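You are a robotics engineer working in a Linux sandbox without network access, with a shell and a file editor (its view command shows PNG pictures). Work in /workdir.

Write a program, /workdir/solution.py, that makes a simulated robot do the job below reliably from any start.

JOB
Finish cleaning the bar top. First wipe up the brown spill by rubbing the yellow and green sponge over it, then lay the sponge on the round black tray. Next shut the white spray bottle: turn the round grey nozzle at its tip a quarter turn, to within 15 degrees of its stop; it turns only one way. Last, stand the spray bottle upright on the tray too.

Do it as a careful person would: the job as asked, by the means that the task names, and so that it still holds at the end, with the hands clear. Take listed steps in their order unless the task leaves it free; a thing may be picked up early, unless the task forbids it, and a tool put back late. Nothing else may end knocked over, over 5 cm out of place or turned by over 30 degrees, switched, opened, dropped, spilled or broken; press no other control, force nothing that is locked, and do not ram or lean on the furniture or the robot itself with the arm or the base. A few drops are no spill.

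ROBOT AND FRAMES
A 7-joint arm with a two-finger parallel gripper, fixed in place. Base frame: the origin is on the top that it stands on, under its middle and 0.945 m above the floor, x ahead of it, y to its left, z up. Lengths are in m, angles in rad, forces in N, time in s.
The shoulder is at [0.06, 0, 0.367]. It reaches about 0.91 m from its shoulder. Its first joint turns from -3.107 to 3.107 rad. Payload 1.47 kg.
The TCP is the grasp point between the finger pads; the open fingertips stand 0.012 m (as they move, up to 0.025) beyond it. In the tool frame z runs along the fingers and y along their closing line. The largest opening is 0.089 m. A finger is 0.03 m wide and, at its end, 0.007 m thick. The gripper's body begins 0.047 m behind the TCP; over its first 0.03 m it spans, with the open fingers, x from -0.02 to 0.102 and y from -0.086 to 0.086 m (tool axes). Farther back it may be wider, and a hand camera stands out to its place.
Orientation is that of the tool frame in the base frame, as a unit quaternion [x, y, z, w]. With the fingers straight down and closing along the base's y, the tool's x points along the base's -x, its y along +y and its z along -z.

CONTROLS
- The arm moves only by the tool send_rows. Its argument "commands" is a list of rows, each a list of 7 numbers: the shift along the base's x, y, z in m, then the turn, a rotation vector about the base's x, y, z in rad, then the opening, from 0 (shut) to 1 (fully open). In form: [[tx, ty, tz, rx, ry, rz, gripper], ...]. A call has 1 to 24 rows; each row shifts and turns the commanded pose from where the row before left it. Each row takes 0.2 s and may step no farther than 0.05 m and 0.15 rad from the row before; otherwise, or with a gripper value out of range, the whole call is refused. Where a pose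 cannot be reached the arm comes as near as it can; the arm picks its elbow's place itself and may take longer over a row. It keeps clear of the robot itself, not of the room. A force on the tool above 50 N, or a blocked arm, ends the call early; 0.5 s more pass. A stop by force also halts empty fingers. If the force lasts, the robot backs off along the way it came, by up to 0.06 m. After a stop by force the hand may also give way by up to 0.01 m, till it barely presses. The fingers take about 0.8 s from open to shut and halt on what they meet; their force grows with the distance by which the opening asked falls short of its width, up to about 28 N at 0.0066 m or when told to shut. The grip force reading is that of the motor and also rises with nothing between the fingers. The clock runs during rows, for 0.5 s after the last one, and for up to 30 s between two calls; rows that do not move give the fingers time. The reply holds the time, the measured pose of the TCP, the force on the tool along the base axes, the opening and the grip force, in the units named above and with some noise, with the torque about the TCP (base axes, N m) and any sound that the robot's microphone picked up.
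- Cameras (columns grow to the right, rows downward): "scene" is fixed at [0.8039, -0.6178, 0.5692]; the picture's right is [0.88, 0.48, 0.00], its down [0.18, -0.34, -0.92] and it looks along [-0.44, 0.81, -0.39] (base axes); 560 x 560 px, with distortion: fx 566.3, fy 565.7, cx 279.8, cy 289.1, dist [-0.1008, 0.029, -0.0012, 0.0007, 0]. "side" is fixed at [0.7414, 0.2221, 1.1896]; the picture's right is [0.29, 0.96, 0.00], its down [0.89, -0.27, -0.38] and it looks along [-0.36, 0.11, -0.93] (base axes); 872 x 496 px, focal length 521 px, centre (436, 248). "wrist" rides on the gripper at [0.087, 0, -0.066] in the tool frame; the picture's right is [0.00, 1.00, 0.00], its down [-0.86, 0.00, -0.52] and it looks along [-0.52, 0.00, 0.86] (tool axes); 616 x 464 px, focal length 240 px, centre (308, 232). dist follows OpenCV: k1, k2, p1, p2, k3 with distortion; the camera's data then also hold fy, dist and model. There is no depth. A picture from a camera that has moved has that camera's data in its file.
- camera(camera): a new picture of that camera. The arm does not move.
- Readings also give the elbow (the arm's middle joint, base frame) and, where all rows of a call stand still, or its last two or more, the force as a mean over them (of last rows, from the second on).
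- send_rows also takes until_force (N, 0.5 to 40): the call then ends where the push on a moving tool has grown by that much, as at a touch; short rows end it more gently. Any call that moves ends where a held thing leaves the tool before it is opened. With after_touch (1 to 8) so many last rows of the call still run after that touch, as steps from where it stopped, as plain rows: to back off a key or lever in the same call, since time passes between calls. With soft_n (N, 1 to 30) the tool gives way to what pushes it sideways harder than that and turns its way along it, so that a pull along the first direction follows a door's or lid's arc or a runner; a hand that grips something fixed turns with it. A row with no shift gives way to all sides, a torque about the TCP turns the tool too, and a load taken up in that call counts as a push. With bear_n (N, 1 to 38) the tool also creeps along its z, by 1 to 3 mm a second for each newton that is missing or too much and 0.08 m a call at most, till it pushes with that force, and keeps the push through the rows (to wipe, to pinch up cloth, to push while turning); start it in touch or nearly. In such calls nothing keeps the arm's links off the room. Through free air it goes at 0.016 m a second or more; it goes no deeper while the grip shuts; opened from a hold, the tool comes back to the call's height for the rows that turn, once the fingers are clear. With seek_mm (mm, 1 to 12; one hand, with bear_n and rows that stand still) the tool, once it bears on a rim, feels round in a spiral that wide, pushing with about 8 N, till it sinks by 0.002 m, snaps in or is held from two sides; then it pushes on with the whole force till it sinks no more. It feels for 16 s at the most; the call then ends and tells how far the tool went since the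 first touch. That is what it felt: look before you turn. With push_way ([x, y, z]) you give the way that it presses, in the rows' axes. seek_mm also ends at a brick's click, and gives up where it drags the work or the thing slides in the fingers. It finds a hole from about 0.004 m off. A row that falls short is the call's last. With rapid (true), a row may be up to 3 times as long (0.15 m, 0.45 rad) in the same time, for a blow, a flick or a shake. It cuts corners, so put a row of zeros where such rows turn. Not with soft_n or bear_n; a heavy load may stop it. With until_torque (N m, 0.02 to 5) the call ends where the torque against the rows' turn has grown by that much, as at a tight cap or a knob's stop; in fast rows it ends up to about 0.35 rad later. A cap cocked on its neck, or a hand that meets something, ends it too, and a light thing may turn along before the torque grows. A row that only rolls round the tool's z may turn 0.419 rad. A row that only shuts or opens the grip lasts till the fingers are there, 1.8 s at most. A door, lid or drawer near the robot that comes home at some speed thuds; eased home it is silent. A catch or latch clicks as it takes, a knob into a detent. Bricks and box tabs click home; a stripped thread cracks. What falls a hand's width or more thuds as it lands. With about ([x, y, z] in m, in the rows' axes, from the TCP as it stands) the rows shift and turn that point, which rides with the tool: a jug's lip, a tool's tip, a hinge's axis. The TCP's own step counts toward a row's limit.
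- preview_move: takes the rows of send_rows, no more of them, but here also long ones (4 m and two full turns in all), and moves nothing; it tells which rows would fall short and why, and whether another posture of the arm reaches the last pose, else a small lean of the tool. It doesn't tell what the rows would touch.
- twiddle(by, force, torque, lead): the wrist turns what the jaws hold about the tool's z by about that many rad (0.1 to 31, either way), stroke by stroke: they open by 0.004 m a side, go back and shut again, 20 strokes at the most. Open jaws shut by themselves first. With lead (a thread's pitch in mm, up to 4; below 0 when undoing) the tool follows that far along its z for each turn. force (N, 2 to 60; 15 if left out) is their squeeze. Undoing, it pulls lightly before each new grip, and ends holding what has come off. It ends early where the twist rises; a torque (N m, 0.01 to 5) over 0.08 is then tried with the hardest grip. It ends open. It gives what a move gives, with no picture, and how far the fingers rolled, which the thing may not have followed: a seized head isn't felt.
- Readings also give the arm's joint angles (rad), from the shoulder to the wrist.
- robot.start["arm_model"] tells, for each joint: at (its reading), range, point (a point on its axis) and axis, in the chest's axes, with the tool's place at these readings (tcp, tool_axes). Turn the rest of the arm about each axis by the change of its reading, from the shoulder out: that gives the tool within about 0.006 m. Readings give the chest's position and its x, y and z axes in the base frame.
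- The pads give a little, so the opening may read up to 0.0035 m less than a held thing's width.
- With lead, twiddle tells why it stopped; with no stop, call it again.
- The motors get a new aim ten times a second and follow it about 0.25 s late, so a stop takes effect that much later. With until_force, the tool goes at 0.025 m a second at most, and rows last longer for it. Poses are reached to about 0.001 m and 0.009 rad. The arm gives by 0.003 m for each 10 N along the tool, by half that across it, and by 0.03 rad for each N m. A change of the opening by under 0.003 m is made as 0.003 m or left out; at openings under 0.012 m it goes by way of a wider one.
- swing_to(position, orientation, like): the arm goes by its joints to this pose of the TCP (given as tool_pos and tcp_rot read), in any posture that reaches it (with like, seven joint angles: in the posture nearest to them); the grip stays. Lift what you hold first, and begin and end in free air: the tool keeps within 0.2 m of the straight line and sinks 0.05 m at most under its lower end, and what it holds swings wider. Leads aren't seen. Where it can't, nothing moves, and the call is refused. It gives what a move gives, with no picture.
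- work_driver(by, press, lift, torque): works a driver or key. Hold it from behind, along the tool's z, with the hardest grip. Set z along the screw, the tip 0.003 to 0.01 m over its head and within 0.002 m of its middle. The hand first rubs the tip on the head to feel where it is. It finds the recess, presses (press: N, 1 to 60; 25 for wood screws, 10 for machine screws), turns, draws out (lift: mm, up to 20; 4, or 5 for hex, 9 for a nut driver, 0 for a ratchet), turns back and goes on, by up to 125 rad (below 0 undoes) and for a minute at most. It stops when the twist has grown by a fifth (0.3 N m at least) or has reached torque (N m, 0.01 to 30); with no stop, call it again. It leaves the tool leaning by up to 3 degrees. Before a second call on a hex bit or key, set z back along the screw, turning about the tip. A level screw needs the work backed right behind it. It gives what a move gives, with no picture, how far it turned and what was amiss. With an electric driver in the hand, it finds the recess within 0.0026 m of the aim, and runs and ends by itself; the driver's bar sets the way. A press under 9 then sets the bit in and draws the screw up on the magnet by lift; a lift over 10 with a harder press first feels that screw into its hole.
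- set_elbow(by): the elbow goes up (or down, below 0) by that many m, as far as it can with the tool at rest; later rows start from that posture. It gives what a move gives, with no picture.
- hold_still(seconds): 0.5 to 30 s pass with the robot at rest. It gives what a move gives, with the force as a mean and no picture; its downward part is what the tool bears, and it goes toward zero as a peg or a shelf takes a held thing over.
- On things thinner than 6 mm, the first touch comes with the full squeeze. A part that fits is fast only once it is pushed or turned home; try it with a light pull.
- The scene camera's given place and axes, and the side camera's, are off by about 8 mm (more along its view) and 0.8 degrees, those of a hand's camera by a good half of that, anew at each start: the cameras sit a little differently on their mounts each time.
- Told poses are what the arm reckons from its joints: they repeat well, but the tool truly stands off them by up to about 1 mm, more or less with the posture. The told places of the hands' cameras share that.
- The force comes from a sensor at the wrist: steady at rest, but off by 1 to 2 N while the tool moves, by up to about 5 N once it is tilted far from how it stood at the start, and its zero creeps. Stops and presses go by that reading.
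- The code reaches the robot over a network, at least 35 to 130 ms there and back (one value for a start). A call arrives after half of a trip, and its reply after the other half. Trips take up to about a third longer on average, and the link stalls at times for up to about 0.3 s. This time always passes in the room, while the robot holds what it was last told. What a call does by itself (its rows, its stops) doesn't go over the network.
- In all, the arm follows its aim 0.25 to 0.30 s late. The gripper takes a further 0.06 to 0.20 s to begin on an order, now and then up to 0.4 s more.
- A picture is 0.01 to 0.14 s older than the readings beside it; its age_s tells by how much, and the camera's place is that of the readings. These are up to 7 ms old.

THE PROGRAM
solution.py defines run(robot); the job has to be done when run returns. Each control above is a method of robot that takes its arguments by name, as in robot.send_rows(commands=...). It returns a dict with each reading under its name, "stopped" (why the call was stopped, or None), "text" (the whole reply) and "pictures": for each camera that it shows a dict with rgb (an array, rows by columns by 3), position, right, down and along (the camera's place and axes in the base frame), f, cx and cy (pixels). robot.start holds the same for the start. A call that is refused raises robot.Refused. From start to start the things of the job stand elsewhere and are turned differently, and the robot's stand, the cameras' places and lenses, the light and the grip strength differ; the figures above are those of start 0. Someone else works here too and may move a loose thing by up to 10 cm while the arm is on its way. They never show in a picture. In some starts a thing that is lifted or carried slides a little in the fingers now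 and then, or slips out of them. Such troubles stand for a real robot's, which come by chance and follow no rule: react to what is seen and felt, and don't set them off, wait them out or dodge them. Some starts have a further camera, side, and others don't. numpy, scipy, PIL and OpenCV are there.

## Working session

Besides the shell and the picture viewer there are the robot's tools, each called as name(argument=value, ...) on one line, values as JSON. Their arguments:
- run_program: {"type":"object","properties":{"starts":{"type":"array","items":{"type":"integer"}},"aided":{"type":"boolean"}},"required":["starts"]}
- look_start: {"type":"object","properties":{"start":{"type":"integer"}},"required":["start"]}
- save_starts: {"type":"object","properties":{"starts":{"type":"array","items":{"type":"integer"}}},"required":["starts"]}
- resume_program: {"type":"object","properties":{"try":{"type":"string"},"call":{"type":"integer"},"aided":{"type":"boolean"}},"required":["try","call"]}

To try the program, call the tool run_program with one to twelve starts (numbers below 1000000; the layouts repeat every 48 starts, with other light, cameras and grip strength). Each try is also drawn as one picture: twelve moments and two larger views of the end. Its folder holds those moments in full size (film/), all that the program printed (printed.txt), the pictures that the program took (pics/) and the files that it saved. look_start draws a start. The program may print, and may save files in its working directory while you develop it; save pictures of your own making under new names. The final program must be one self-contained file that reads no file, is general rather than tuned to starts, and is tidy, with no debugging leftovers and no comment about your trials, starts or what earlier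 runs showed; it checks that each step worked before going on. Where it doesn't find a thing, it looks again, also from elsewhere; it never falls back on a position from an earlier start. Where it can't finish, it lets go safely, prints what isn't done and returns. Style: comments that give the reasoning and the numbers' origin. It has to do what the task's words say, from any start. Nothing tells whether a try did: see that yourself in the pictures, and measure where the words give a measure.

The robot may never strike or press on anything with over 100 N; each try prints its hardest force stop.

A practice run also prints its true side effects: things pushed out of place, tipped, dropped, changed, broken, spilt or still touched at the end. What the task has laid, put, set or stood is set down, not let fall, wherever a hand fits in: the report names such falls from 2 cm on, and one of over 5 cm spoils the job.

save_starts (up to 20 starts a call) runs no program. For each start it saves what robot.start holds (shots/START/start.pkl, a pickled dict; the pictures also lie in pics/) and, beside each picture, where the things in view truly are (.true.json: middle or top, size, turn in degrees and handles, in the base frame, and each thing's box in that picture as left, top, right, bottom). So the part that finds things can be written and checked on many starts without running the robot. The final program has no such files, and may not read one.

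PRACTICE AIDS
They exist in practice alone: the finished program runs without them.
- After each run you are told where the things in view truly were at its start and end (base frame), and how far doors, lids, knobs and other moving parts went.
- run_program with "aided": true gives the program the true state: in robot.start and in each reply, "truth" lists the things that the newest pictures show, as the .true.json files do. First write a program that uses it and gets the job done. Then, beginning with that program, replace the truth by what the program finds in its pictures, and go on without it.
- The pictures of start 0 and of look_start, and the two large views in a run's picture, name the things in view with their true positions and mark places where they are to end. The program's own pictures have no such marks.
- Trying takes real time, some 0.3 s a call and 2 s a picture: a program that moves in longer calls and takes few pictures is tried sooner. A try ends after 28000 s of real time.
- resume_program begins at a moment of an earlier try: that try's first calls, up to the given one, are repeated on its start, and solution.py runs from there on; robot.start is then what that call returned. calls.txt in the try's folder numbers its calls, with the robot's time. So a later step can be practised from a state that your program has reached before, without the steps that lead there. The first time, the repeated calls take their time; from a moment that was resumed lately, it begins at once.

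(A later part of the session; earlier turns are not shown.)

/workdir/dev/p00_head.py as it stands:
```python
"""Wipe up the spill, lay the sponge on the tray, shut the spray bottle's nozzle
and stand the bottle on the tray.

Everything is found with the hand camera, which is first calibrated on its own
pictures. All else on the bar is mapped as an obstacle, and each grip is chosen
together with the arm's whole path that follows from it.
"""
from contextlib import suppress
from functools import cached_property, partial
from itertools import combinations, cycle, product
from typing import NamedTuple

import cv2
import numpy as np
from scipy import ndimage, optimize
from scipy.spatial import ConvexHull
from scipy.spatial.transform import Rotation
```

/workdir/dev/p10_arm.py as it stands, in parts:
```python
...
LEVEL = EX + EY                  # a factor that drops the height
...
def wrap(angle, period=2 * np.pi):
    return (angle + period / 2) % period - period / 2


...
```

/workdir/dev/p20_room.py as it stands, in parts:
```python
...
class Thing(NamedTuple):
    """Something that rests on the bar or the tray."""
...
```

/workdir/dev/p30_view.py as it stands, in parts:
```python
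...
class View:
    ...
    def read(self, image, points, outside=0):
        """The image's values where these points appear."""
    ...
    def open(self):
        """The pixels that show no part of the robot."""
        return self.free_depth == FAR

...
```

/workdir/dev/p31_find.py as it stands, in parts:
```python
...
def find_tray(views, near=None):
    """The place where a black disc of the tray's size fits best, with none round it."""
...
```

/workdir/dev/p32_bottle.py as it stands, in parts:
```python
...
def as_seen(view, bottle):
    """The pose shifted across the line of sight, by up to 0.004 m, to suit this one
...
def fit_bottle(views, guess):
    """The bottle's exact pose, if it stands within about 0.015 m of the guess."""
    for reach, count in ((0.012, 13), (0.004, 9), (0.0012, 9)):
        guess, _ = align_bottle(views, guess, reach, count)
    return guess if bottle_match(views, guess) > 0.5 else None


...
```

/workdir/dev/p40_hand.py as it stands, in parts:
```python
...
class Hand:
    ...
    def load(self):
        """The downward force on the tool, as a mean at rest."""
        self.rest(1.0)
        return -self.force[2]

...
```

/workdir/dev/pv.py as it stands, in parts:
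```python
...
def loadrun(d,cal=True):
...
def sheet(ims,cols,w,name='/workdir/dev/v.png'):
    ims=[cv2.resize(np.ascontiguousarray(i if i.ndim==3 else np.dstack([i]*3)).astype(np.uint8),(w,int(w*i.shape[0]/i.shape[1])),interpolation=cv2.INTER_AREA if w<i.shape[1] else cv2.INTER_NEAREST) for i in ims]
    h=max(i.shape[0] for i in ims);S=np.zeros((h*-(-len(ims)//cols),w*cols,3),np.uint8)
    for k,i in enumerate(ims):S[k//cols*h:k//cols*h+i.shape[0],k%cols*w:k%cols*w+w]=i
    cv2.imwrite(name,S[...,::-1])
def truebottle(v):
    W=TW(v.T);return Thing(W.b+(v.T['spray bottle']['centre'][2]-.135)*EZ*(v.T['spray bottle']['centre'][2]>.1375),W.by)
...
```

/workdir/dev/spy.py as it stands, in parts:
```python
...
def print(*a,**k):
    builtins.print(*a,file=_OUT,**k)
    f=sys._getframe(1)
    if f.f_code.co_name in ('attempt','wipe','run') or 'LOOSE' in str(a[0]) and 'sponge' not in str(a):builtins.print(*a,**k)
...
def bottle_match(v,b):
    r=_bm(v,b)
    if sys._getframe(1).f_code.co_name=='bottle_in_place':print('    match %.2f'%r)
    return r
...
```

```bash
cd /workdir; for n in 1004 1013; do d=runs/021_start$n; echo $d; awk '/FAULT/{f=1} f{print; n++} n>38{exit}' $d/spy.txt | cut -c1-190; done; grep -h "slide" runs/021*/spy.txt | grep true; grep -B12 -A3 "does not take" runs/021_start1011/spy.txt | cut -c1-200
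```

```text
runs/021_start1004
FAULT ('loose', 3, 0.085)
      TRUTH moved spray bottle [0.33, 0.182, 0.179] -> [0.299, 0.203, 0.142] 6
159 carry_bottle<stand_bottle<attempt send_rows t 264.2 [0.3347, 0.1939, 0.2339] F [-1.2, -1.0, -6.8] M [0.08, -0.33, 0.16] gap 0.0852 0.4   
      TRUTH moved spray bottle [0.299, 0.203, 0.142] -> [0.311, 0.193, 0.142] 6
160 carry_bottle<stand_bottle<attempt send_rows t 266.1 [0.3345, 0.1941, 0.2341] F [-1.2, -1.4, -0.6] M [0.19, -0.26, 0.15] gap 0.0583 26.7   
      TRUTH moved spray bottle [0.311, 0.193, 0.142] -> [0.344, 0.194, 0.143] 6
161 carry_bottle<stand_bottle<attempt send_rows t 267.4 [0.3678, 0.1966, 0.234] F [-1.0, -1.5, -0.8] M [0.17, -0.22, 0.14] gap 0.0583 26.8   
162 carry_bottle<stand_bottle<attempt hold_still t 268.9 [0.3678, 0.1967, 0.2336] F [-1.4, -1.2, -0.5] M [0.21, -0.22, 0.2] gap 0.0583 27.0   
stand_bottle: the bottle's weight is not on the hand
164 lower<let_go<attempt send_rows t 272.1 [0.3679, 0.197, 0.2304] F [-2.6, -1.0, 0.8] M [0.13, -0.02, 0.22] gap 0.0583 26.9  stopped in row 5: the force on the tool changed by as much as wa
166 lower<let_go<attempt send_rows t 274.8 [0.3678, 0.1971, 0.2304] F [-2.2, -1.0, 1.6] M [0.16, -0.05, 0.15] gap 0.0583 26.7  stopped in row 3: the force on the tool changed by as much as w
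168 lower<let_go<attempt send_rows t 277.5 [0.3677, 0.1972, 0.2304] F [-2.1, -1.2, 1.6] M [0.15, -0.07, 0.16] gap 0.0583 26.6  stopped in row 3: the force on the tool changed by as much as w
170 leave_neck<let_go<attempt send_rows t 280.3 [0.3682, 0.1964, 0.2298] F [-2.3, -1.0, -1.4] M [0.14, -0.06, 0.18] gap 0.0641 0.9   
171 leave_neck<let_go<attempt send_rows t 282.9 [0.3668, 0.1971, 0.1949] F [-2.9, -0.6, 0.7] M [0.1, 0.01, 0.21] gap 0.0641 0.6  stopped in row 9: the force on the tool changed by as much as
172 leave_neck<let_go<attempt send_rows t 283.9 [0.3675, 0.1968, 0.1951] F [-3.0, -0.7, 1.2] M [0.11, 0.02, 0.19] gap 0.0641 0.6  stopped in row 2: the force on the tool changed by as much a
173 leave_neck<let_go<attempt send_rows t 285.1 [0.3675, 0.1969, 0.1947] F [-2.9, -0.9, 1.5] M [0.14, 0.02, 0.17] gap 0.0641 0.9  stopped in row 3: the force on the tool changed by as much a
174 leave_neck<let_go<attempt send_rows t 286.2 [0.3672, 0.1964, 0.1949] F [-3.8, -0.8, 3.2] M [0.15, 0.08, 0.24] gap 0.0641 0.7  stopped in row 3: the force on the tool changed by as much a
      TRUTH LOOSE spray bottle [0.344, 0.195, 0.139] -> [0.346, 0.218, 0.139] 11
175 leave_neck<let_go<attempt send_rows t 288.2 [0.3694, 0.2275, 0.1946] F [-2.6, -1.0, 2.4] M [0.14, 0.06, 0.16] gap 0.0641 1.1   
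      TRUTH LOOSE spray bottle [0.346, 0.218, 0.139] -> [0.347, 0.256, 0.134] 25
177 leave_neck<let_go<attempt send_rows t 291.2 [0.3726, 0.2661, 0.1944] F [-1.8, -0.2, 1.2] M [0.18, -0.01, 0.12] gap 0.0641 0.7   
    plan look_from 192 (155, 0.055, array([-1.711, -0.603,  2.403,  0.894, -0.106,  2.123,  1.558])) 0.6s
      TRUTH LOOSE spray bottle [0.347, 0.256, 0.134] -> [0.357, 0.33, 0.242] 10
178 look_from<overview<map_room swing_to t 293.1 [0.3819, 0.346, 0.3145] F [-0.6, -3.2, -7.8] M [0.14, -0.33, 0.18] gap 0.0629 0.0 dq 0.020  
      TRUTH LOOSE spray bottle [0.357, 0.33, 0.242] -> [0.376, 0.338, 0.418] 7
179 look_from<overview<map_room swing_to t 294.4 [0.3873, 0.3605, 0.4925] F [-0.4, -1.0, -7.2] M [0.31, -0.21, 0.06] gap 0.0629 0.1 dq 0.006  
      TRUTH LOOSE spray bottle [0.376, 0.338, 0.418] -> [0.364, 0.348, 0.418] 14
181 look_from<overview<map_room PIC 32 rss 455 peak 484
    plan look_from 192 (190, 0.055, array([-2.146, -0.555,  2.136,  0.906,  0.326,  2.183,  1.558])) 0.6s
      TRUTH LOOSE spray bottle [0.365, 0.347, 0.418] -> [0.355, -0.033, 0.045] 91
182 look_from<overview<map_room swing_to t 297.6 [0.4908, 0.188, 0.5154] F [0.4, 0.1, 0.2] M [0.01, 0.05, 0.0] gap 0.0636 0.0 dq 0.003  ['heard: thud']
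      TRUTH LOOSE spray bottle [0.355, -0.033, 0.045] -> [0.341, -0.05, 0.034] 88
184 look_from<overview<map_room PIC 33 rss 455 peak 484
    find_bottle None
    plan look_from 192 (162, 0.055, array([-1.674, -0.726,  2.031,  1.087, -0.021,  1.472,  1.309])) 0.2s
185 look_from<overview<map_room swing_to t 302.7 [0.5658, 0.3554, 0.4823] F [-1.4, -0.2, -0.3] M [0.03, -0.17, 0.12] gap 0.0636 0.0 dq 0.004  
187 look_from<overview<map_room PIC 34 rss 455 peak 484
    plan look_from 192 (176, 0.055, array([-1.601, -0.267,  1.795,  1.5  ,  0.115,  1.275,  1.558])) 0.2s
188 look_from<overview<map_room swing_to t 306.2 [0.5946, 0.1773, 0.5141] F [-0.5, -0.1, -0.1] M [0.03, -0.07, 0.01] gap 0.0636 0.0 dq 0.007  
runs/021_start1013
FAULT ('loose', 4, 0.06)
      TRUTH moved spray bottle [0.769, 0.036, 0.179] -> [0.77, 0.007, 0.141] 12
164 carry_bottle<stand_bottle<attempt send_rows t 273.8 [0.7562, 0.0375, 0.2355] F [-1.7, 2.8, -8.0] M [0.22, 0.06, -0.41] gap 0.0608 3.0   
165 carry_bottle<stand_bottle<attempt send_rows t 276.1 [0.7565, 0.0371, 0.2355] F [-1.6, 2.4, -2.0] M [0.19, 0.07, -0.4] gap 0.0608 26.7   
      TRUTH moved spray bottle [0.77, 0.006, 0.141] -> [0.751, 0.042, 0.142] 12
166 carry_bottle<stand_bottle<attempt send_rows t 277.6 [0.7342, 0.071, 0.2362] F [-1.5, 2.3, -1.9] M [0.2, 0.07, -0.36] gap 0.0608 26.7   
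167 carry_bottle<stand_bottle<attempt hold_still t 279.2 [0.7341, 0.0715, 0.2361] F [-1.6, 2.2, -1.9] M [0.2, 0.09, -0.36] gap 0.0608 25.8   
stand_bottle: the bottle's weight is not on the hand
169 lower<let_go<attempt send_rows t 282.5 [0.735, 0.0722, 0.2352] F [-0.4, 2.9, -0.1] M [0.23, -0.25, -0.37] gap 0.0608 26.7  stopped in row 6: the force on the tool changed by as much as w
171 lower<let_go<attempt send_rows t 285.6 [0.7348, 0.0718, 0.2352] F [-0.1, 2.8, 0.4] M [0.17, -0.24, -0.38] gap 0.0608 26.3  stopped in row 4: the force on the tool changed by as much as w
173 leave_neck<let_go<attempt send_rows t 288.6 [0.7346, 0.0713, 0.2345] F [-1.3, 1.9, -2.9] M [0.01, -0.02, -0.39] gap 0.0671 0.1   
      TRUTH LOOSE spray bottle [0.751, 0.04, 0.141] -> [0.756, 0.05, 0.141] 15
174 leave_neck<let_go<attempt send_rows t 291.3 [0.7363, 0.0755, 0.199] F [-1.2, 1.6, 0.4] M [-0.12, -0.02, -0.41] gap 0.0671 0.3  stopped in row 10: the force on the tool changed by as much
175 leave_neck<let_go<attempt send_rows t 292.7 [0.7373, 0.0736, 0.1979] F [-1.1, 1.7, 0.3] M [-0.1, -0.05, -0.39] gap 0.0671 0.8  stopped in row 4: the force on the tool changed by as much 
      TRUTH LOOSE spray bottle [0.759, 0.05, 0.141] -> [0.773, 0.046, 0.139] 15
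176 leave_neck<let_go<attempt send_rows t 294.1 [0.7368, 0.0751, 0.196] F [-1.9, 2.5, 0.9] M [-0.11, 0.04, -0.43] gap 0.0671 0.0  stopped in row 4: the force on the tool changed by as much a
      TRUTH LOOSE spray bottle [0.773, 0.046, 0.139] -> [0.908, 0.082, 0.027] 91
      TRUTH LOOSE sugar dish [1.0, 0.215, 0.014] -> [1.018, 0.241, 0.014] 0
177 leave_neck<let_go<attempt send_rows t 296.4 [0.7357, 0.0747, 0.1788] F [-1.5, 2.4, 0.0] M [-0.09, -0.07, -0.37] gap 0.0671 0.1   
178 leave_neck<let_go<attempt send_rows t 298.3 [0.7065, 0.067, 0.1825] F [-1.5, 2.4, -0.2] M [-0.07, -0.09, -0.38] gap 0.0671 0.1   
180 leave_neck<let_go<attempt send_rows t 301.4 [0.6684, 0.0565, 0.1866] F [-1.1, 2.1, 0.2] M [-0.09, -0.01, -0.33] gap 0.0671 0.0   
    plan look_from 192 (24, 0.055, array([-1.979,  1.046,  1.6  ,  2.518, -0.373,  0.212, -0.935])) 0.5s
181 look_from<overview<map_room swing_to t 303.3 [0.6586, -0.0319, 0.3068] F [-1.3, 2.5, 0.0] M [-0.11, -0.06, -0.4] gap 0.0671 0.0 dq 0.004  
182 look_from<overview<map_room swing_to t 304.9 [0.5535, -0.0725, 0.3186] F [-1.0, 1.7, 0.0] M [-0.16, -0.1, -0.23] gap 0.0671 0.0 dq 0.002  
184 look_from<overview<map_room PIC 34 rss 455 peak 484
    plan look_from 192 (16, 0.055, array([-1.429, -0.136,  1.832,  2.032, -0.452,  0.699, -0.561])) 0.3s
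185 look_from<overview<map_room swing_to t 308.7 [0.5975, 0.0106, 0.3375] F [-0.8, 1.1, -0.2] M [-0.15, -0.12, -0.1] gap 0.0671 0.2 dq 0.003  
186 look_from<overview<map_room swing_to t 310.4 [0.5978, 0.1841, 0.376] F [-0.5, 0.6, 0.3] M [-0.09, -0.06, -0.02] gap 0.0671 0.2 dq 0.006  
188 look_from<overview<map_room PIC 35 rss 455 peak 484
    find_bottle None
    plan look_from 192 (70, 0.055, array([-1.197,  0.137,  1.984,  1.937, -0.233,  0.937, -0.81 ])) 0.3s
189 look_from<overview<map_room swing_to t 316.4 [0.4693, 0.3515, 0.4205] F [-0.6, 1.1, -0.2] M [-0.16, -0.1, -0.05] gap 0.0671 0.1 dq 0.003  
191 look_from<overview<map_room PIC 36 rss 455 peak 484
    plan look_from 192 (85, 0.055, array([-1.244,  0.359,  1.635,  1.988,  0.182,  0.86 , -0.561])) 0.3s
192 look_from<overview<map_room swing_to t 319.3 [0.5548, 0.2203, 0.3993] F [-0.7, 0.3, -0.7] M [-0.02, -0.07, -0.06] gap 0.0671 0.0 dq 0.004  
194 look_from<overview<map_room PIC 37 rss 455 peak 484
    find_sponge (array([0.56 , 0.365, 0.004]), 14.8, 'flat')
    plan look_from 192 (85, 0.055, array([-1.175,  0.488,  1.496,  1.874,  0.042,  0.936, -0.561])) 0.3s
195 look_from<overview<see_tray swing_to t 335.7 [0.5938, 0.1585, 0.3997] F [-0.4, 0.6, -0.5] M [-0.07, -0.06, -0.04] gap 0.0671 0.1 dq 0.003  
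    slide 0.021 true [0.38, -0.055, 0.155] [ 0.378 -0.054  0.043]
    slide 0.018000000000000002 true [0.39, -0.096, 0.175] [ 0.388 -0.096  0.063]
    slide 0.018000000000000002 true [0.4, -0.137, 0.172] [ 0.399 -0.137  0.06 ]
    slide 0.018000000000000002 true [0.41, -0.178, 0.172] [ 0.408 -0.178  0.06 ]
    slide 0.0 true [0.608, -0.346, 0.18] [ 0.605 -0.341  0.043]
    slide 0.0 true [0.61, -0.294, 0.177] [ 0.61  -0.29   0.041]
    slide 0.003 true [0.612, -0.243, 0.177] [ 0.61  -0.239  0.041]
114 look_from<study_bottle<read_nozzle PIC 24 rss 448 peak 480
    find_bottle (array([0.347, 0.069, 0.   ]), 304.5, 'flat')
    nozzle_scores (0, 1.85)
    plan look_from 192 (117, 0.055, array([ 1.276, -1.501, -0.5  ,  2.283, -1.088,  2.151, -1.932])) 0.6s
115 look_from<overview<see_tray swing_to t 188.3 [0.329, -0.1648, 0.4717] F [0.2, -0.2, -0.7] M [0.02, 0.01, 0.0] gap 0.0421 0.1 dq 0.071  
    like [ 1.276 -1.501 -0.5    2.283 -1.088  2.151 -1.932] got [ 1.059 -1.377 -0.548  2.304 -1.     1.951 -2.037]
116 look_from<overview<see_tray swing_to t 189.9 [0.3279, -0.1654, 0.4721] F [0.2, -0.1, -0.5] M [0.02, 0.03, 0.0] gap 0.0421 0.1 dq 0.086  
    like [ 1.276 -1.501 -0.5    2.283 -1.088  2.151 -1.932] got [ 1.012 -1.353 -0.552  2.309 -0.979  1.913 -2.063]
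117 look_from<overview<see_tray swing_to t 190.8 [0.3278, -0.1655, 0.4725] F [0.1, -0.4, -0.5] M [0.05, 0.01, 0.01] gap 0.0421 0.0 dq 0.102  
    like [ 1.276 -1.501 -0.5    2.283 -1.088  2.151 -1.932] got [ 0.963 -1.323 -0.555  2.313 -0.956  1.871 -2.089]
118 look_from<overview<see_tray swing_to t 191.6 [0.3279, -0.1654, 0.4725] F [0.0, -0.3, -0.4] M [0.05, 0.01, 0.02] gap 0.0421 0.0 dq 0.115  
    like [ 1.276 -1.501 -0.5    2.283 -1.088  2.151 -1.932] got [ 0.922 -1.3   -0.559  2.318 -0.935  1.836 -2.112]
stand_bottle: the arm does not take the planned posture
    plan look_from 192 (76, 0.055, array([ 1.013, -1.442, -0.616,  2.508, -0.47 ,  1.676, -1.683])) 0.6s
119 look_from<overview<map_room swing_to t 193.4 [0.2832, 0.0011, 0.4209] F [0.1, -0.3, -0.5] M [0.07, 0.0, -0.01] gap 0.0421 0.1 dq 0.003  
121 look_from<overview<map_room PIC 25 rss 448 peak 480
```

```bash
cd /workdir; cat > dev/c61.py <<'E'
import re,glob,numpy as np,pickle
from scipy.spatial.transform import Rotation
np.set_printoptions(precision=3,suppress=True,linewidth=200)
A=[];B=[]
for f in sorted(glob.glob('runs/01[4-9]*/spy.txt')):
    L=open(f).read().split('\n')
    try:D=pickle.load(open(f[:-7]+'log.pkl','rb'))
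    except Exception:continue
    idx=[i for i,l in enumerate(L) if 'bottle_in_place<stand_bottle' in l and 'PIC' in l]
    if not idx:continue
    i=idx[-1];k=int(re.search(r'PIC (\d+)',L[i])[1]);R=D['log'][k]['tool'][1]
    fb=[l for l in L[:i] if 'find_bottle (' in l][-1];m=re.search(r'array\((\[.*?\])\), ([-\d.]+)',fb);bp=np.array(eval(m[1]));yaw=np.radians(float(m[2]))
    rows=[]
    for l in L[i:]:
        m=re.search(r'^(\d+) (\S+) (\w+) t \S+ (\[.*?\]) F (\[.*?\]) M (\[.*?\]) gap (\S+)',l)
        if m:rows.append((m[2],m[3],np.array(eval(m[4])),np.array(eval(m[5])),np.array(eval(m[6])),float(m[7])))
    hs=[r for r in rows if r[1]=='hold_still' and r[0].startswith('stand_b')]
    if len(hs)<4:continue
    F=(hs[2][3]+hs[3][3]-hs[0][3]-hs[1][3])/2;M=(hs[2][4]+hs[3][4]-hs[0][4]-hs[1][4])/2
    W=-F[2];r=np.array([M[1],-M[0],0])/W
    off=hs[2][2]+r-bp;c,s=np.cos(yaw),np.sin(yaw)
    own=np.array([c*off[0]+s*off[1],-s*off[0]+c*off[1]])
    print(f.split('/')[1],'W %.1f'%W,'own',own,'along %.3f across %.3f'%(off@R[:,2]-off[2]*R[2,2],off[:2]@R[:2,1]),'dip %.0f'%np.degrees(-np.arcsin(R[2,2])),'side %.0f'%((np.degrees(np.arctan2(-R[1,2],-R[0,2])-yaw)+180)%360-180), 'M0',R.T@hs[0][4])
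E
python dev/c61.py
```

```text
014_start110 W 7.6 own [ 0.001 -0.006] along 0.006 across -0.001 dip -0 side 90 M0 [-0.03  -0.015  0.013]
014_start113 W 8.4 own [-0.003 -0.01 ] along -0.010 across -0.003 dip 20 side -90 M0 [ 0.025  0.13  -0.017]
014_start148 W 7.9 own [-0.001  0.002] along -0.002 across 0.001 dip 6 side 105 M0 [-0.072  0.046 -0.111]
015_start200 W 8.0 own [0.001 0.   ] along -0.000 across -0.001 dip 6 side 90 M0 [ 0.1    0.013 -0.005]
015_start201 W 7.6 own [0.001 0.002] along -0.003 across -0.001 dip 6 side 75 M0 [ 0.07  -0.028 -0.002]
015_start202 W 8.2 own [0.003 0.009] along -0.009 across 0.002 dip -0 side 60 M0 [-0.08   0.118  0.03 ]
015_start203 W 8.2 own [0.    0.006] along -0.006 across 0.001 dip -0 side 75 M0 [ 0.07   0.126 -0.   ]
015_start205 W 8.0 own [-0.003 -0.005] along -0.005 across -0.001 dip 20 side -105 M0 [ 0.024 -0.057  0.005]
015_start208 W 8.0 own [0.002 0.005] along -0.005 across -0.001 dip 20 side 75 M0 [0.007 0.148 0.016]
015_start212 W 8.2 own [-0.001  0.003] along -0.003 across 0.001 dip 12 side 90 M0 [ 0.094 -0.053  0.008]
016_start211 W 7.9 own [-0.001 -0.001] along 0.002 across 0.001 dip -0 side 45 M0 [ 0.12  -0.037  0.021]
017_start213 W 8.5 own [ 0.001 -0.012] along -0.011 across 0.001 dip 20 side -90 M0 [ 0.072 -0.03  -0.005]
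017_start214 W 8.0 own [-0.     0.005] along -0.005 across -0.001 dip 6 side 105 M0 [ 0.085 -0.417  0.014]
017_start215 W 8.1 own [ 0. -0.] along 0.000 across 0.000 dip -0 side 120 M0 [-0.05  -0.004  0.014]
017_start217 W 8.1 own [-0.     0.004] along -0.004 across -0.001 dip 13 side 105 M0 [-0.132 -0.016  0.003]
017_start219 W 8.2 own [-0.001  0.011] along -0.011 across 0.001 dip 6 side 90 M0 [ 0.254 -0.188  0.022]
017_start220 W 8.4 own [0.002 0.01 ] along -0.010 across 0.001 dip 0 side 75 M0 [ 0.03 -0.05 -0.05]
017_start221 W 7.9 own [-0.001  0.002] along -0.002 across 0.001 dip 6 side 75 M0 [ 0.06   0.03  -0.002]
017_start222 W 7.9 own [-0.    -0.004] along 0.004 across -0.001 dip 6 side 75 M0 [-0.313  0.003 -0.008]
017_start223 W 8.1 own [0.002 0.004] along -0.005 across 0.000 dip 20 side 60 M0 [ 0.089 -0.074 -0.05 ]
019_start1010 W 8.2 own [0.001 0.   ] along -0.000 across -0.001 dip -0 side 75 M0 [-0.258 -0.217  0.006]
019_start216 W 8.2 own [-0.001  0.011] along -0.011 across 0.001 dip 12 side 90 M0 [ 0.061  0.221 -0.097]
019_start225 W 7.9 own [-0.001 -0.003] along 0.003 across 0.000 dip -0 side 75 M0 [-0.09  -0.019  0.035]
019_start226 W 8.2 own [-0.     0.008] along -0.007 across 0.002 dip 0 side 75 M0 [0.14  0.04  0.009]
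019_start227 W 8.0 own [ 0.    -0.002] along -0.001 across -0.001 dip 12 side -45 M0 [ 0.051  0.035 -0.002]
019_start25 W 8.2 own [-0.001  0.003] along -0.003 across 0.000 dip 12 side 105 M0 [-0.196  0.184  0.039]
```

```bash
cd /workdir/dev; cat > c62.py <<'E'
from pv import *
ims=[]
for r in ['021_start1011','021_start1017']:
    A,M,V=loadrun(r)
    for v in V:
        if v.who.startswith(('slide','stand_bottle')):
            b=truebottle(v);t=time.time()
            f=fit_bottle([v],b._replace(place=b.place+[.005,-.004,0],yaw=b.yaw+.1))
            tray=Thing(np.array(v.T['round tray']['centre'])*LEVEL)
            ft=[find_tray([v],Thing(tray.place+d)) for d in ([0,0,0],[.05,.06,0],[-.07,.03,0],[0,-.09,0])]
            print(r,v.who[:14],'true',b.place,'match %.2f'%bottle_match([v],as_seen(v,b)),'fit',f and (f.place-b.place,round(np.degrees(wrap(f.yaw-b.yaw)),1)),'tray',[x and np.round((x.place-tray.place)[:2],3) for x in ft])
            ims.append(v.rgb)
sheet(ims,3,500)
E
OMP_NUM_THREADS=1 python c62.py
```

```text
021_start1011 slide<carry_bo true [ 0.3811 -0.0567  0.02  ] match 0.68 fit (array([-0.002,  0.003,  0.   ]), np.float64(-4.5)) tray [array([ 0.   , -0.004]), array([-0.002, -0.004]), array([-0.002, -0.002]), array([ 0.   , -0.006])]
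021_start1011 slide<carry_bo true [ 0.3911 -0.0977  0.04  ] match 0.60 fit (array([-0.002 ,  0.0033,  0.    ]), np.float64(-2.8)) tray [array([-0.004, -0.004]), array([-0.002, -0.004]), array([-0.006, -0.002]), array([-0.004, -0.002])]
021_start1011 slide<carry_bo true [ 0.4011 -0.1387  0.037 ] match 0.60 fit (array([-0.0013,  0.003 ,  0.    ]), np.float64(-2.8)) tray [array([ 0.   , -0.004]), array([ 0.002, -0.004]), array([-0.002, -0.002]), array([ 0.   , -0.006])]
021_start1011 slide<carry_bo true [ 0.4111 -0.1797  0.037 ] match 0.64 fit (array([-0.002,  0.003,  0.   ]), np.float64(-3.2)) tray [None, None, None, None]
021_start1011 stand_bottle<a true [ 0.4311 -0.2617  0.038 ] match 0.65 fit (array([-0.002,  0.003,  0.   ]), np.float64(-2.8)) tray [None, None, None, None]
021_start1017 slide<carry_bo true [ 0.6079 -0.344   0.045 ] match 0.52 fit (array([-0.002 ,  0.0023,  0.    ]), np.float64(0.6)) tray [None, None, None, None]
021_start1017 slide<carry_bo true [ 0.6099 -0.292   0.042 ] match 0.60 fit (array([-0.0003,  0.0013,  0.    ]), np.float64(0.3)) tray [None, None, None, None]
021_start1017 slide<carry_bo true [ 0.6117 -0.241   0.042 ] match 0.60 fit (array([-0.0003,  0.002 ,  0.    ]), np.float64(0.6)) tray [array([ 0.032, -0.016]), array([ 0.034, -0.016]), array([ 0.034, -0.018]), array([ 0.036, -0.022])]
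021_start1017 stand_bottle<a true [ 0.6153 -0.1421  0.046 ] match 0.61 fit (array([-0.0013,  0.001 ,  0.    ]), np.float64(1.0)) tray [None, None, None, None]
```

View /workdir/dev/v.png

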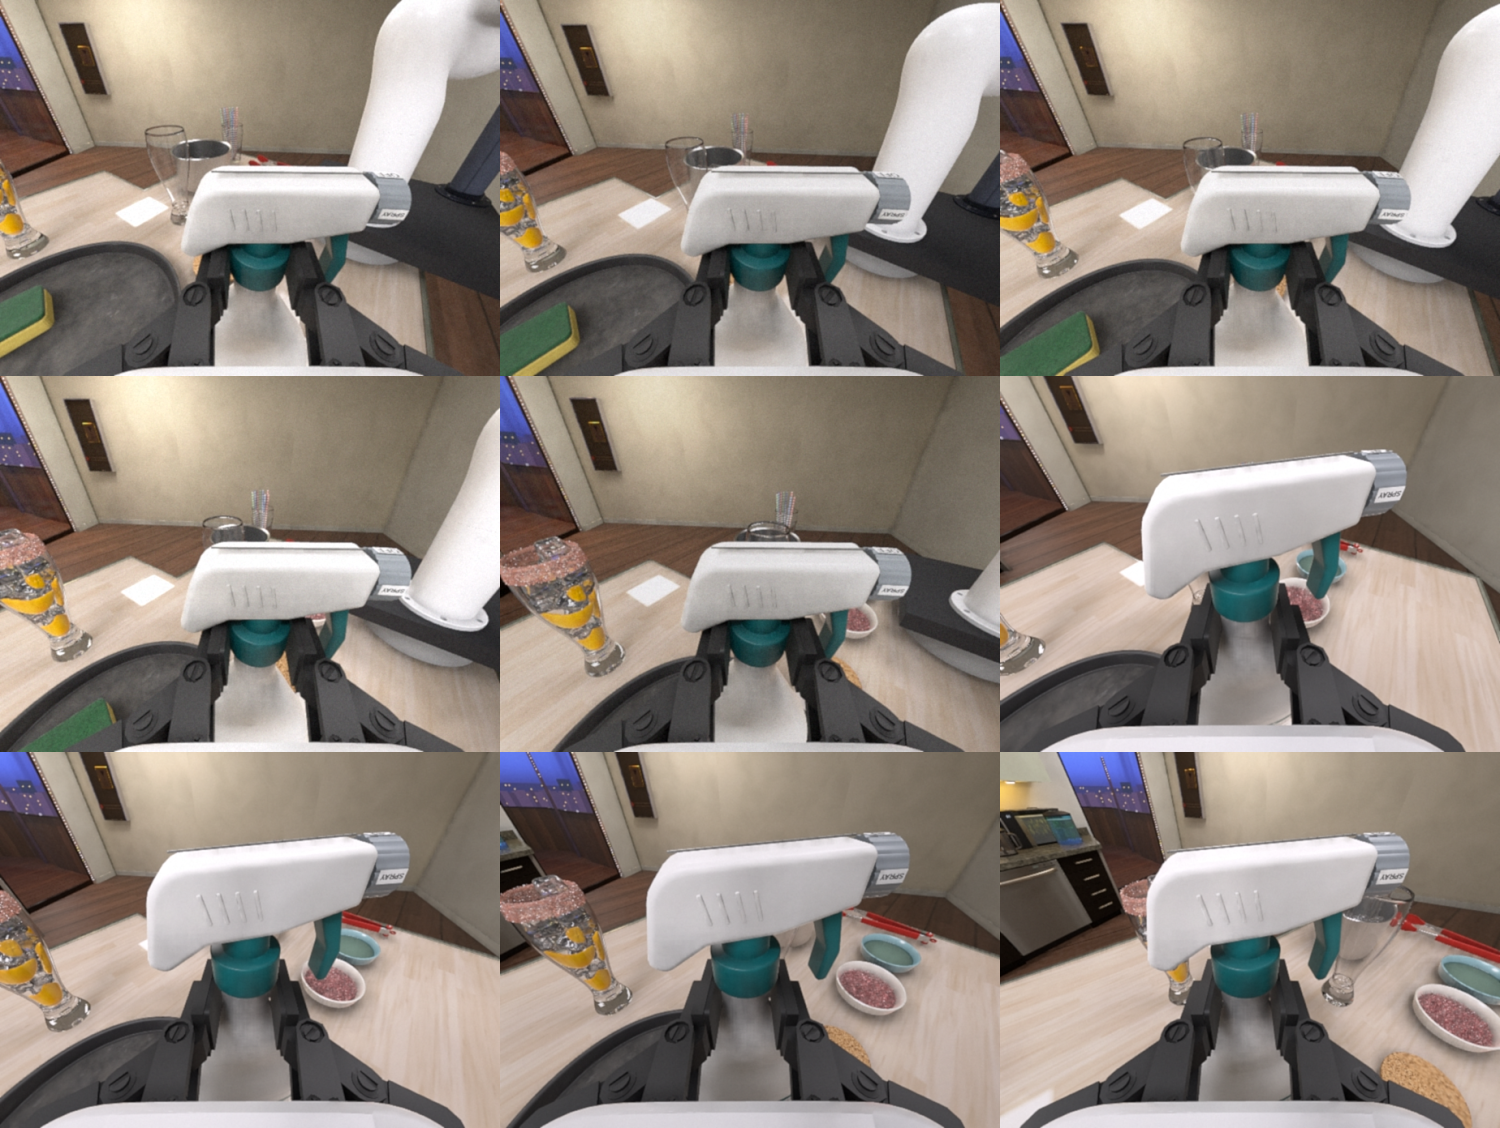

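```bash
cd /workdir; grep -B16 -A8 "TRUTH LOOSE spray" runs/021_start1011/spy.txt | cut -c1-190; grep -B8 -A14 -m1 "TRUTH LOOSE spray" runs/021_start1017/spy.txt | cut -c1-190; grep -l "TRUTH LOOSE spray" runs/01[4-9]*/spy.txt
```

```text
187 carry_bottle<stand_bottle<attempt send_rows t 296.2 [0.4284, -0.2128, 0.2523] F [-0.3, 0.0, -8.4] M [0.04, -0.01, 0.04] gap 0.0336 24.2   
      TRUTH moved spray bottle [0.421, -0.219, 0.172] -> [0.43, -0.26, 0.172] 3
188 carry_bottle<stand_bottle<attempt send_rows t 297.5 [0.4372, -0.2541, 0.2532] F [-0.4, 0.2, -8.6] M [0.03, 0.01, 0.05] gap 0.0336 24.4   
189 stand_bottle<attempt hold_still t 298.6 [0.4374, -0.2539, 0.2536] F [-0.4, -0.1, -8.6] M [0.02, 0.02, 0.04] gap 0.0336 24.4   
190 stand_bottle<attempt PIC 38 rss 507 peak 533
191 lower<let_go<stand_bottle hold_still t 300.2 [0.4374, -0.2539, 0.2535] F [-0.3, -0.1, -8.7] M [0.0, 0.04, 0.03] gap 0.0336 24.0   
      TRUTH moved spray bottle [0.43, -0.26, 0.173] -> [0.43, -0.261, 0.14] 3
192 lower<let_go<stand_bottle send_rows t 304.0 [0.4376, -0.2545, 0.2211] F [-0.1, -0.8, -5.3] M [-0.05, 0.02, 0.03] gap 0.0331 24.0  stopped in row 16: the force on the tool changed by as m
193 lower<let_go<stand_bottle hold_still t 305.6 [0.4375, -0.2537, 0.2209] F [0.0, -0.9, -5.6] M [-0.07, -0.04, 0.04] gap 0.0331 23.8   
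194 leave_neck<let_go<stand_bottle send_rows t 306.8 [0.4378, -0.2538, 0.2205] F [-0.2, -0.6, -4.3] M [0.0, 0.0, 0.06] gap 0.0375 0.0   
195 leave_neck<let_go<stand_bottle send_rows t 308.8 [0.4368, -0.2543, 0.1962] F [0.4, -1.3, -0.3] M [-0.04, -0.02, 0.06] gap 0.0391 0.8  stopped in row 6: the force on the tool changed by a
196 leave_neck<let_go<stand_bottle send_rows t 310.0 [0.4365, -0.2538, 0.1966] F [0.3, -1.4, -0.7] M [-0.06, 0.0, 0.06] gap 0.046 0.0   
197 leave_neck<let_go<stand_bottle send_rows t 311.3 [0.438, -0.2543, 0.1947] F [0.8, -1.7, 0.2] M [-0.07, 0.0, 0.03] gap 0.0465 0.9  stopped in row 3: the force on the tool changed by as mu
198 leave_neck<let_go<stand_bottle send_rows t 312.4 [0.4367, -0.2543, 0.1946] F [0.6, -1.4, -0.8] M [-0.03, 0.03, 0.0] gap 0.0573 0.2   
199 leave_neck<let_go<stand_bottle send_rows t 313.9 [0.438, -0.2538, 0.1872] F [0.7, -1.2, -0.7] M [-0.07, 0.02, 0.07] gap 0.058 0.7  stopped in row 3: the force on the tool changed by as m
200 leave_neck<let_go<stand_bottle send_rows t 314.8 [0.4378, -0.2546, 0.1866] F [1.8, -2.9, 4.5] M [-0.24, -0.04, 0.06] gap 0.0584 2.4   
      TRUTH LOOSE spray bottle [0.434, -0.265, 0.139] -> [0.448, -0.255, 0.139] 1
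201 leave_neck<let_go<stand_bottle send_rows t 316.6 [0.4626, -0.2374, 0.1851] F [1.2, -2.3, 3.3] M [-0.23, 0.01, 0.08] gap 0.058 1.2   
202 leave_neck<let_go<stand_bottle hold_still t 318.1 [0.4627, -0.2374, 0.1851] F [1.1, -2.3, 3.3] M [-0.24, 0.03, 0.08] gap 0.058 1.6   
203 leave_neck<let_go<stand_bottle send_rows t 319.5 [0.4954, -0.2152, 0.1841] F [-0.3, -0.3, -0.4] M [-0.03, 0.01, 0.0] gap 0.0575 0.1   
    plan look_from 192 (151, 0.055, array([ 0.569,  0.646, -1.071,  1.031, -0.024,  1.883,  2.306])) 0.7s
204 look_from<overview<see_tray swing_to t 321.1 [0.5594, -0.1645, 0.3388] F [-0.2, -0.2, 0.0] M [0.0, -0.03, 0.01] gap 0.0575 0.0 dq 0.006  
205 look_from<overview<see_tray swing_to t 322.3 [0.5629, -0.136, 0.4938] F [-0.1, 0.2, 0.1] M [-0.02, -0.02, 0.02] gap 0.0575 0.1 dq 0.005  
207 look_from<overview<see_tray PIC 39 rss 503 peak 533
    plan look_from 192 (165, 0.055, array([ 0.542, -0.04 , -1.204,  1.488, -0.03 ,  1.657,  2.556])) 0.5s
186 carry_bottle<stand_bottle<attempt send_rows t 305.3 [0.6022, -0.1421, 0.2392] F [-2.1, 0.5, -8.0] M [-0.07, 0.05, -0.14] gap 0.0308 26.0   
187 stand_bottle<attempt hold_still t 306.4 [0.6021, -0.1426, 0.2391] F [-2.2, 0.5, -8.1] M [-0.07, 0.04, -0.14] gap 0.0308 26.0   
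188 stand_bottle<attempt PIC 39 rss 457 peak 482
189 lower<let_go<stand_bottle hold_still t 308.2 [0.6021, -0.1426, 0.2391] F [-2.1, 0.4, -8.1] M [-0.07, 0.05, -0.12] gap 0.0308 25.8   
      TRUTH moved spray bottle [0.616, -0.144, 0.181] -> [0.616, -0.144, 0.151] 0
190 lower<let_go<stand_bottle send_rows t 311.9 [0.603, -0.1423, 0.2098] F [-1.2, -1.0, -3.9] M [-0.16, -0.1, -0.17] gap 0.0308 25.5  stopped in row 16: the force on the tool changed by as m
191 lower<let_go<stand_bottle hold_still t 313.6 [0.6025, -0.1425, 0.2097] F [-1.2, -1.0, -3.7] M [-0.15, -0.08, -0.17] gap 0.0308 25.9   
      TRUTH LOOSE sponge [0.563, -0.066, 0.023] -> [0.551, -0.044, 0.02] 
      TRUTH LOOSE spray bottle [0.616, -0.144, 0.151] -> [0.618, -0.152, 0.141] 3
192 leave_neck<let_go<stand_bottle send_rows t 315.5 [0.6027, -0.1432, 0.2103] F [-1.9, -1.1, 0.8] M [-0.06, -0.06, -0.13] gap 0.0396 1.3   
193 leave_neck<let_go<stand_bottle send_rows t 317.2 [0.6037, -0.1422, 0.1959] F [-1.5, -1.3, -0.2] M [-0.08, -0.07, -0.13] gap 0.0396 0.9  stopped in row 4: the force on the tool changed by
194 leave_neck<let_go<stand_bottle send_rows t 318.5 [0.6035, -0.1423, 0.1964] F [-1.6, -1.3, 0.2] M [-0.09, -0.05, -0.11] gap 0.0461 1.0   
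195 leave_neck<let_go<stand_bottle send_rows t 319.8 [0.6039, -0.1425, 0.1954] F [-1.5, -0.8, -0.1] M [-0.08, -0.07, -0.15] gap 0.0461 0.4  stopped in row 2: the force on the tool changed by
196 leave_neck<let_go<stand_bottle send_rows t 321.3 [0.603, -0.1419, 0.1953] F [-1.7, -1.7, 1.0] M [-0.12, -0.1, -0.12] gap 0.058 1.0   
197 leave_neck<let_go<stand_bottle send_rows t 322.7 [0.6047, -0.143, 0.1922] F [-1.6, -1.4, 0.4] M [-0.1, -0.07, -0.13] gap 0.058 0.6  stopped in row 3: the force on the tool changed by as 
198 leave_neck<let_go<stand_bottle send_rows t 324.1 [0.6038, -0.1425, 0.1897] F [-1.7, -1.3, -0.1] M [-0.09, -0.05, -0.14] gap 0.058 0.6  stopped in row 2: the force on the tool changed by 
      TRUTH LOOSE spray bottle [0.618, -0.155, 0.14] -> [0.598, -0.159, 0.14] 2
199 leave_neck<let_go<stand_bottle send_rows t 326.2 [0.5739, -0.1465, 0.1937] F [-2.2, -1.3, -0.1] M [-0.09, -0.08, -0.17] gap 0.058 0.8   
200 leave_neck<let_go<stand_bottle hold_still t 327.8 [0.5742, -0.1465, 0.1937] F [-2.5, -1.2, -0.2] M [-0.08, -0.05, -0.16] gap 0.058 1.2   
201 leave_neck<let_go<stand_bottle send_rows t 329.3 [0.5348, -0.1519, 0.1973] F [-2.1, 0.0, -0.3] M [-0.05, -0.07, -0.07] gap 0.058 0.1   
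    plan look_from 192 (24, 0.055, array([ 0.685, -1.368, -1.479,  2.361, -0.438,  0.873, -1.184])) 0.3s
202 look_from<overview<see_tray swing_to t 331.4 [0.5346, -0.2135, 0.2363] F [-2.0, 0.1, 0.1] M [-0.06, -0.08, -0.12] gap 0.0576 0.0 dq 0.002  
203 look_from<overview<see_tray swing_to t 333.4 [0.4243, -0.2369, 0.3187] F [-1.5, -0.2, -0.2] M [-0.01, -0.13, -0.1] gap 0.058 0.1 dq 0.004  
```

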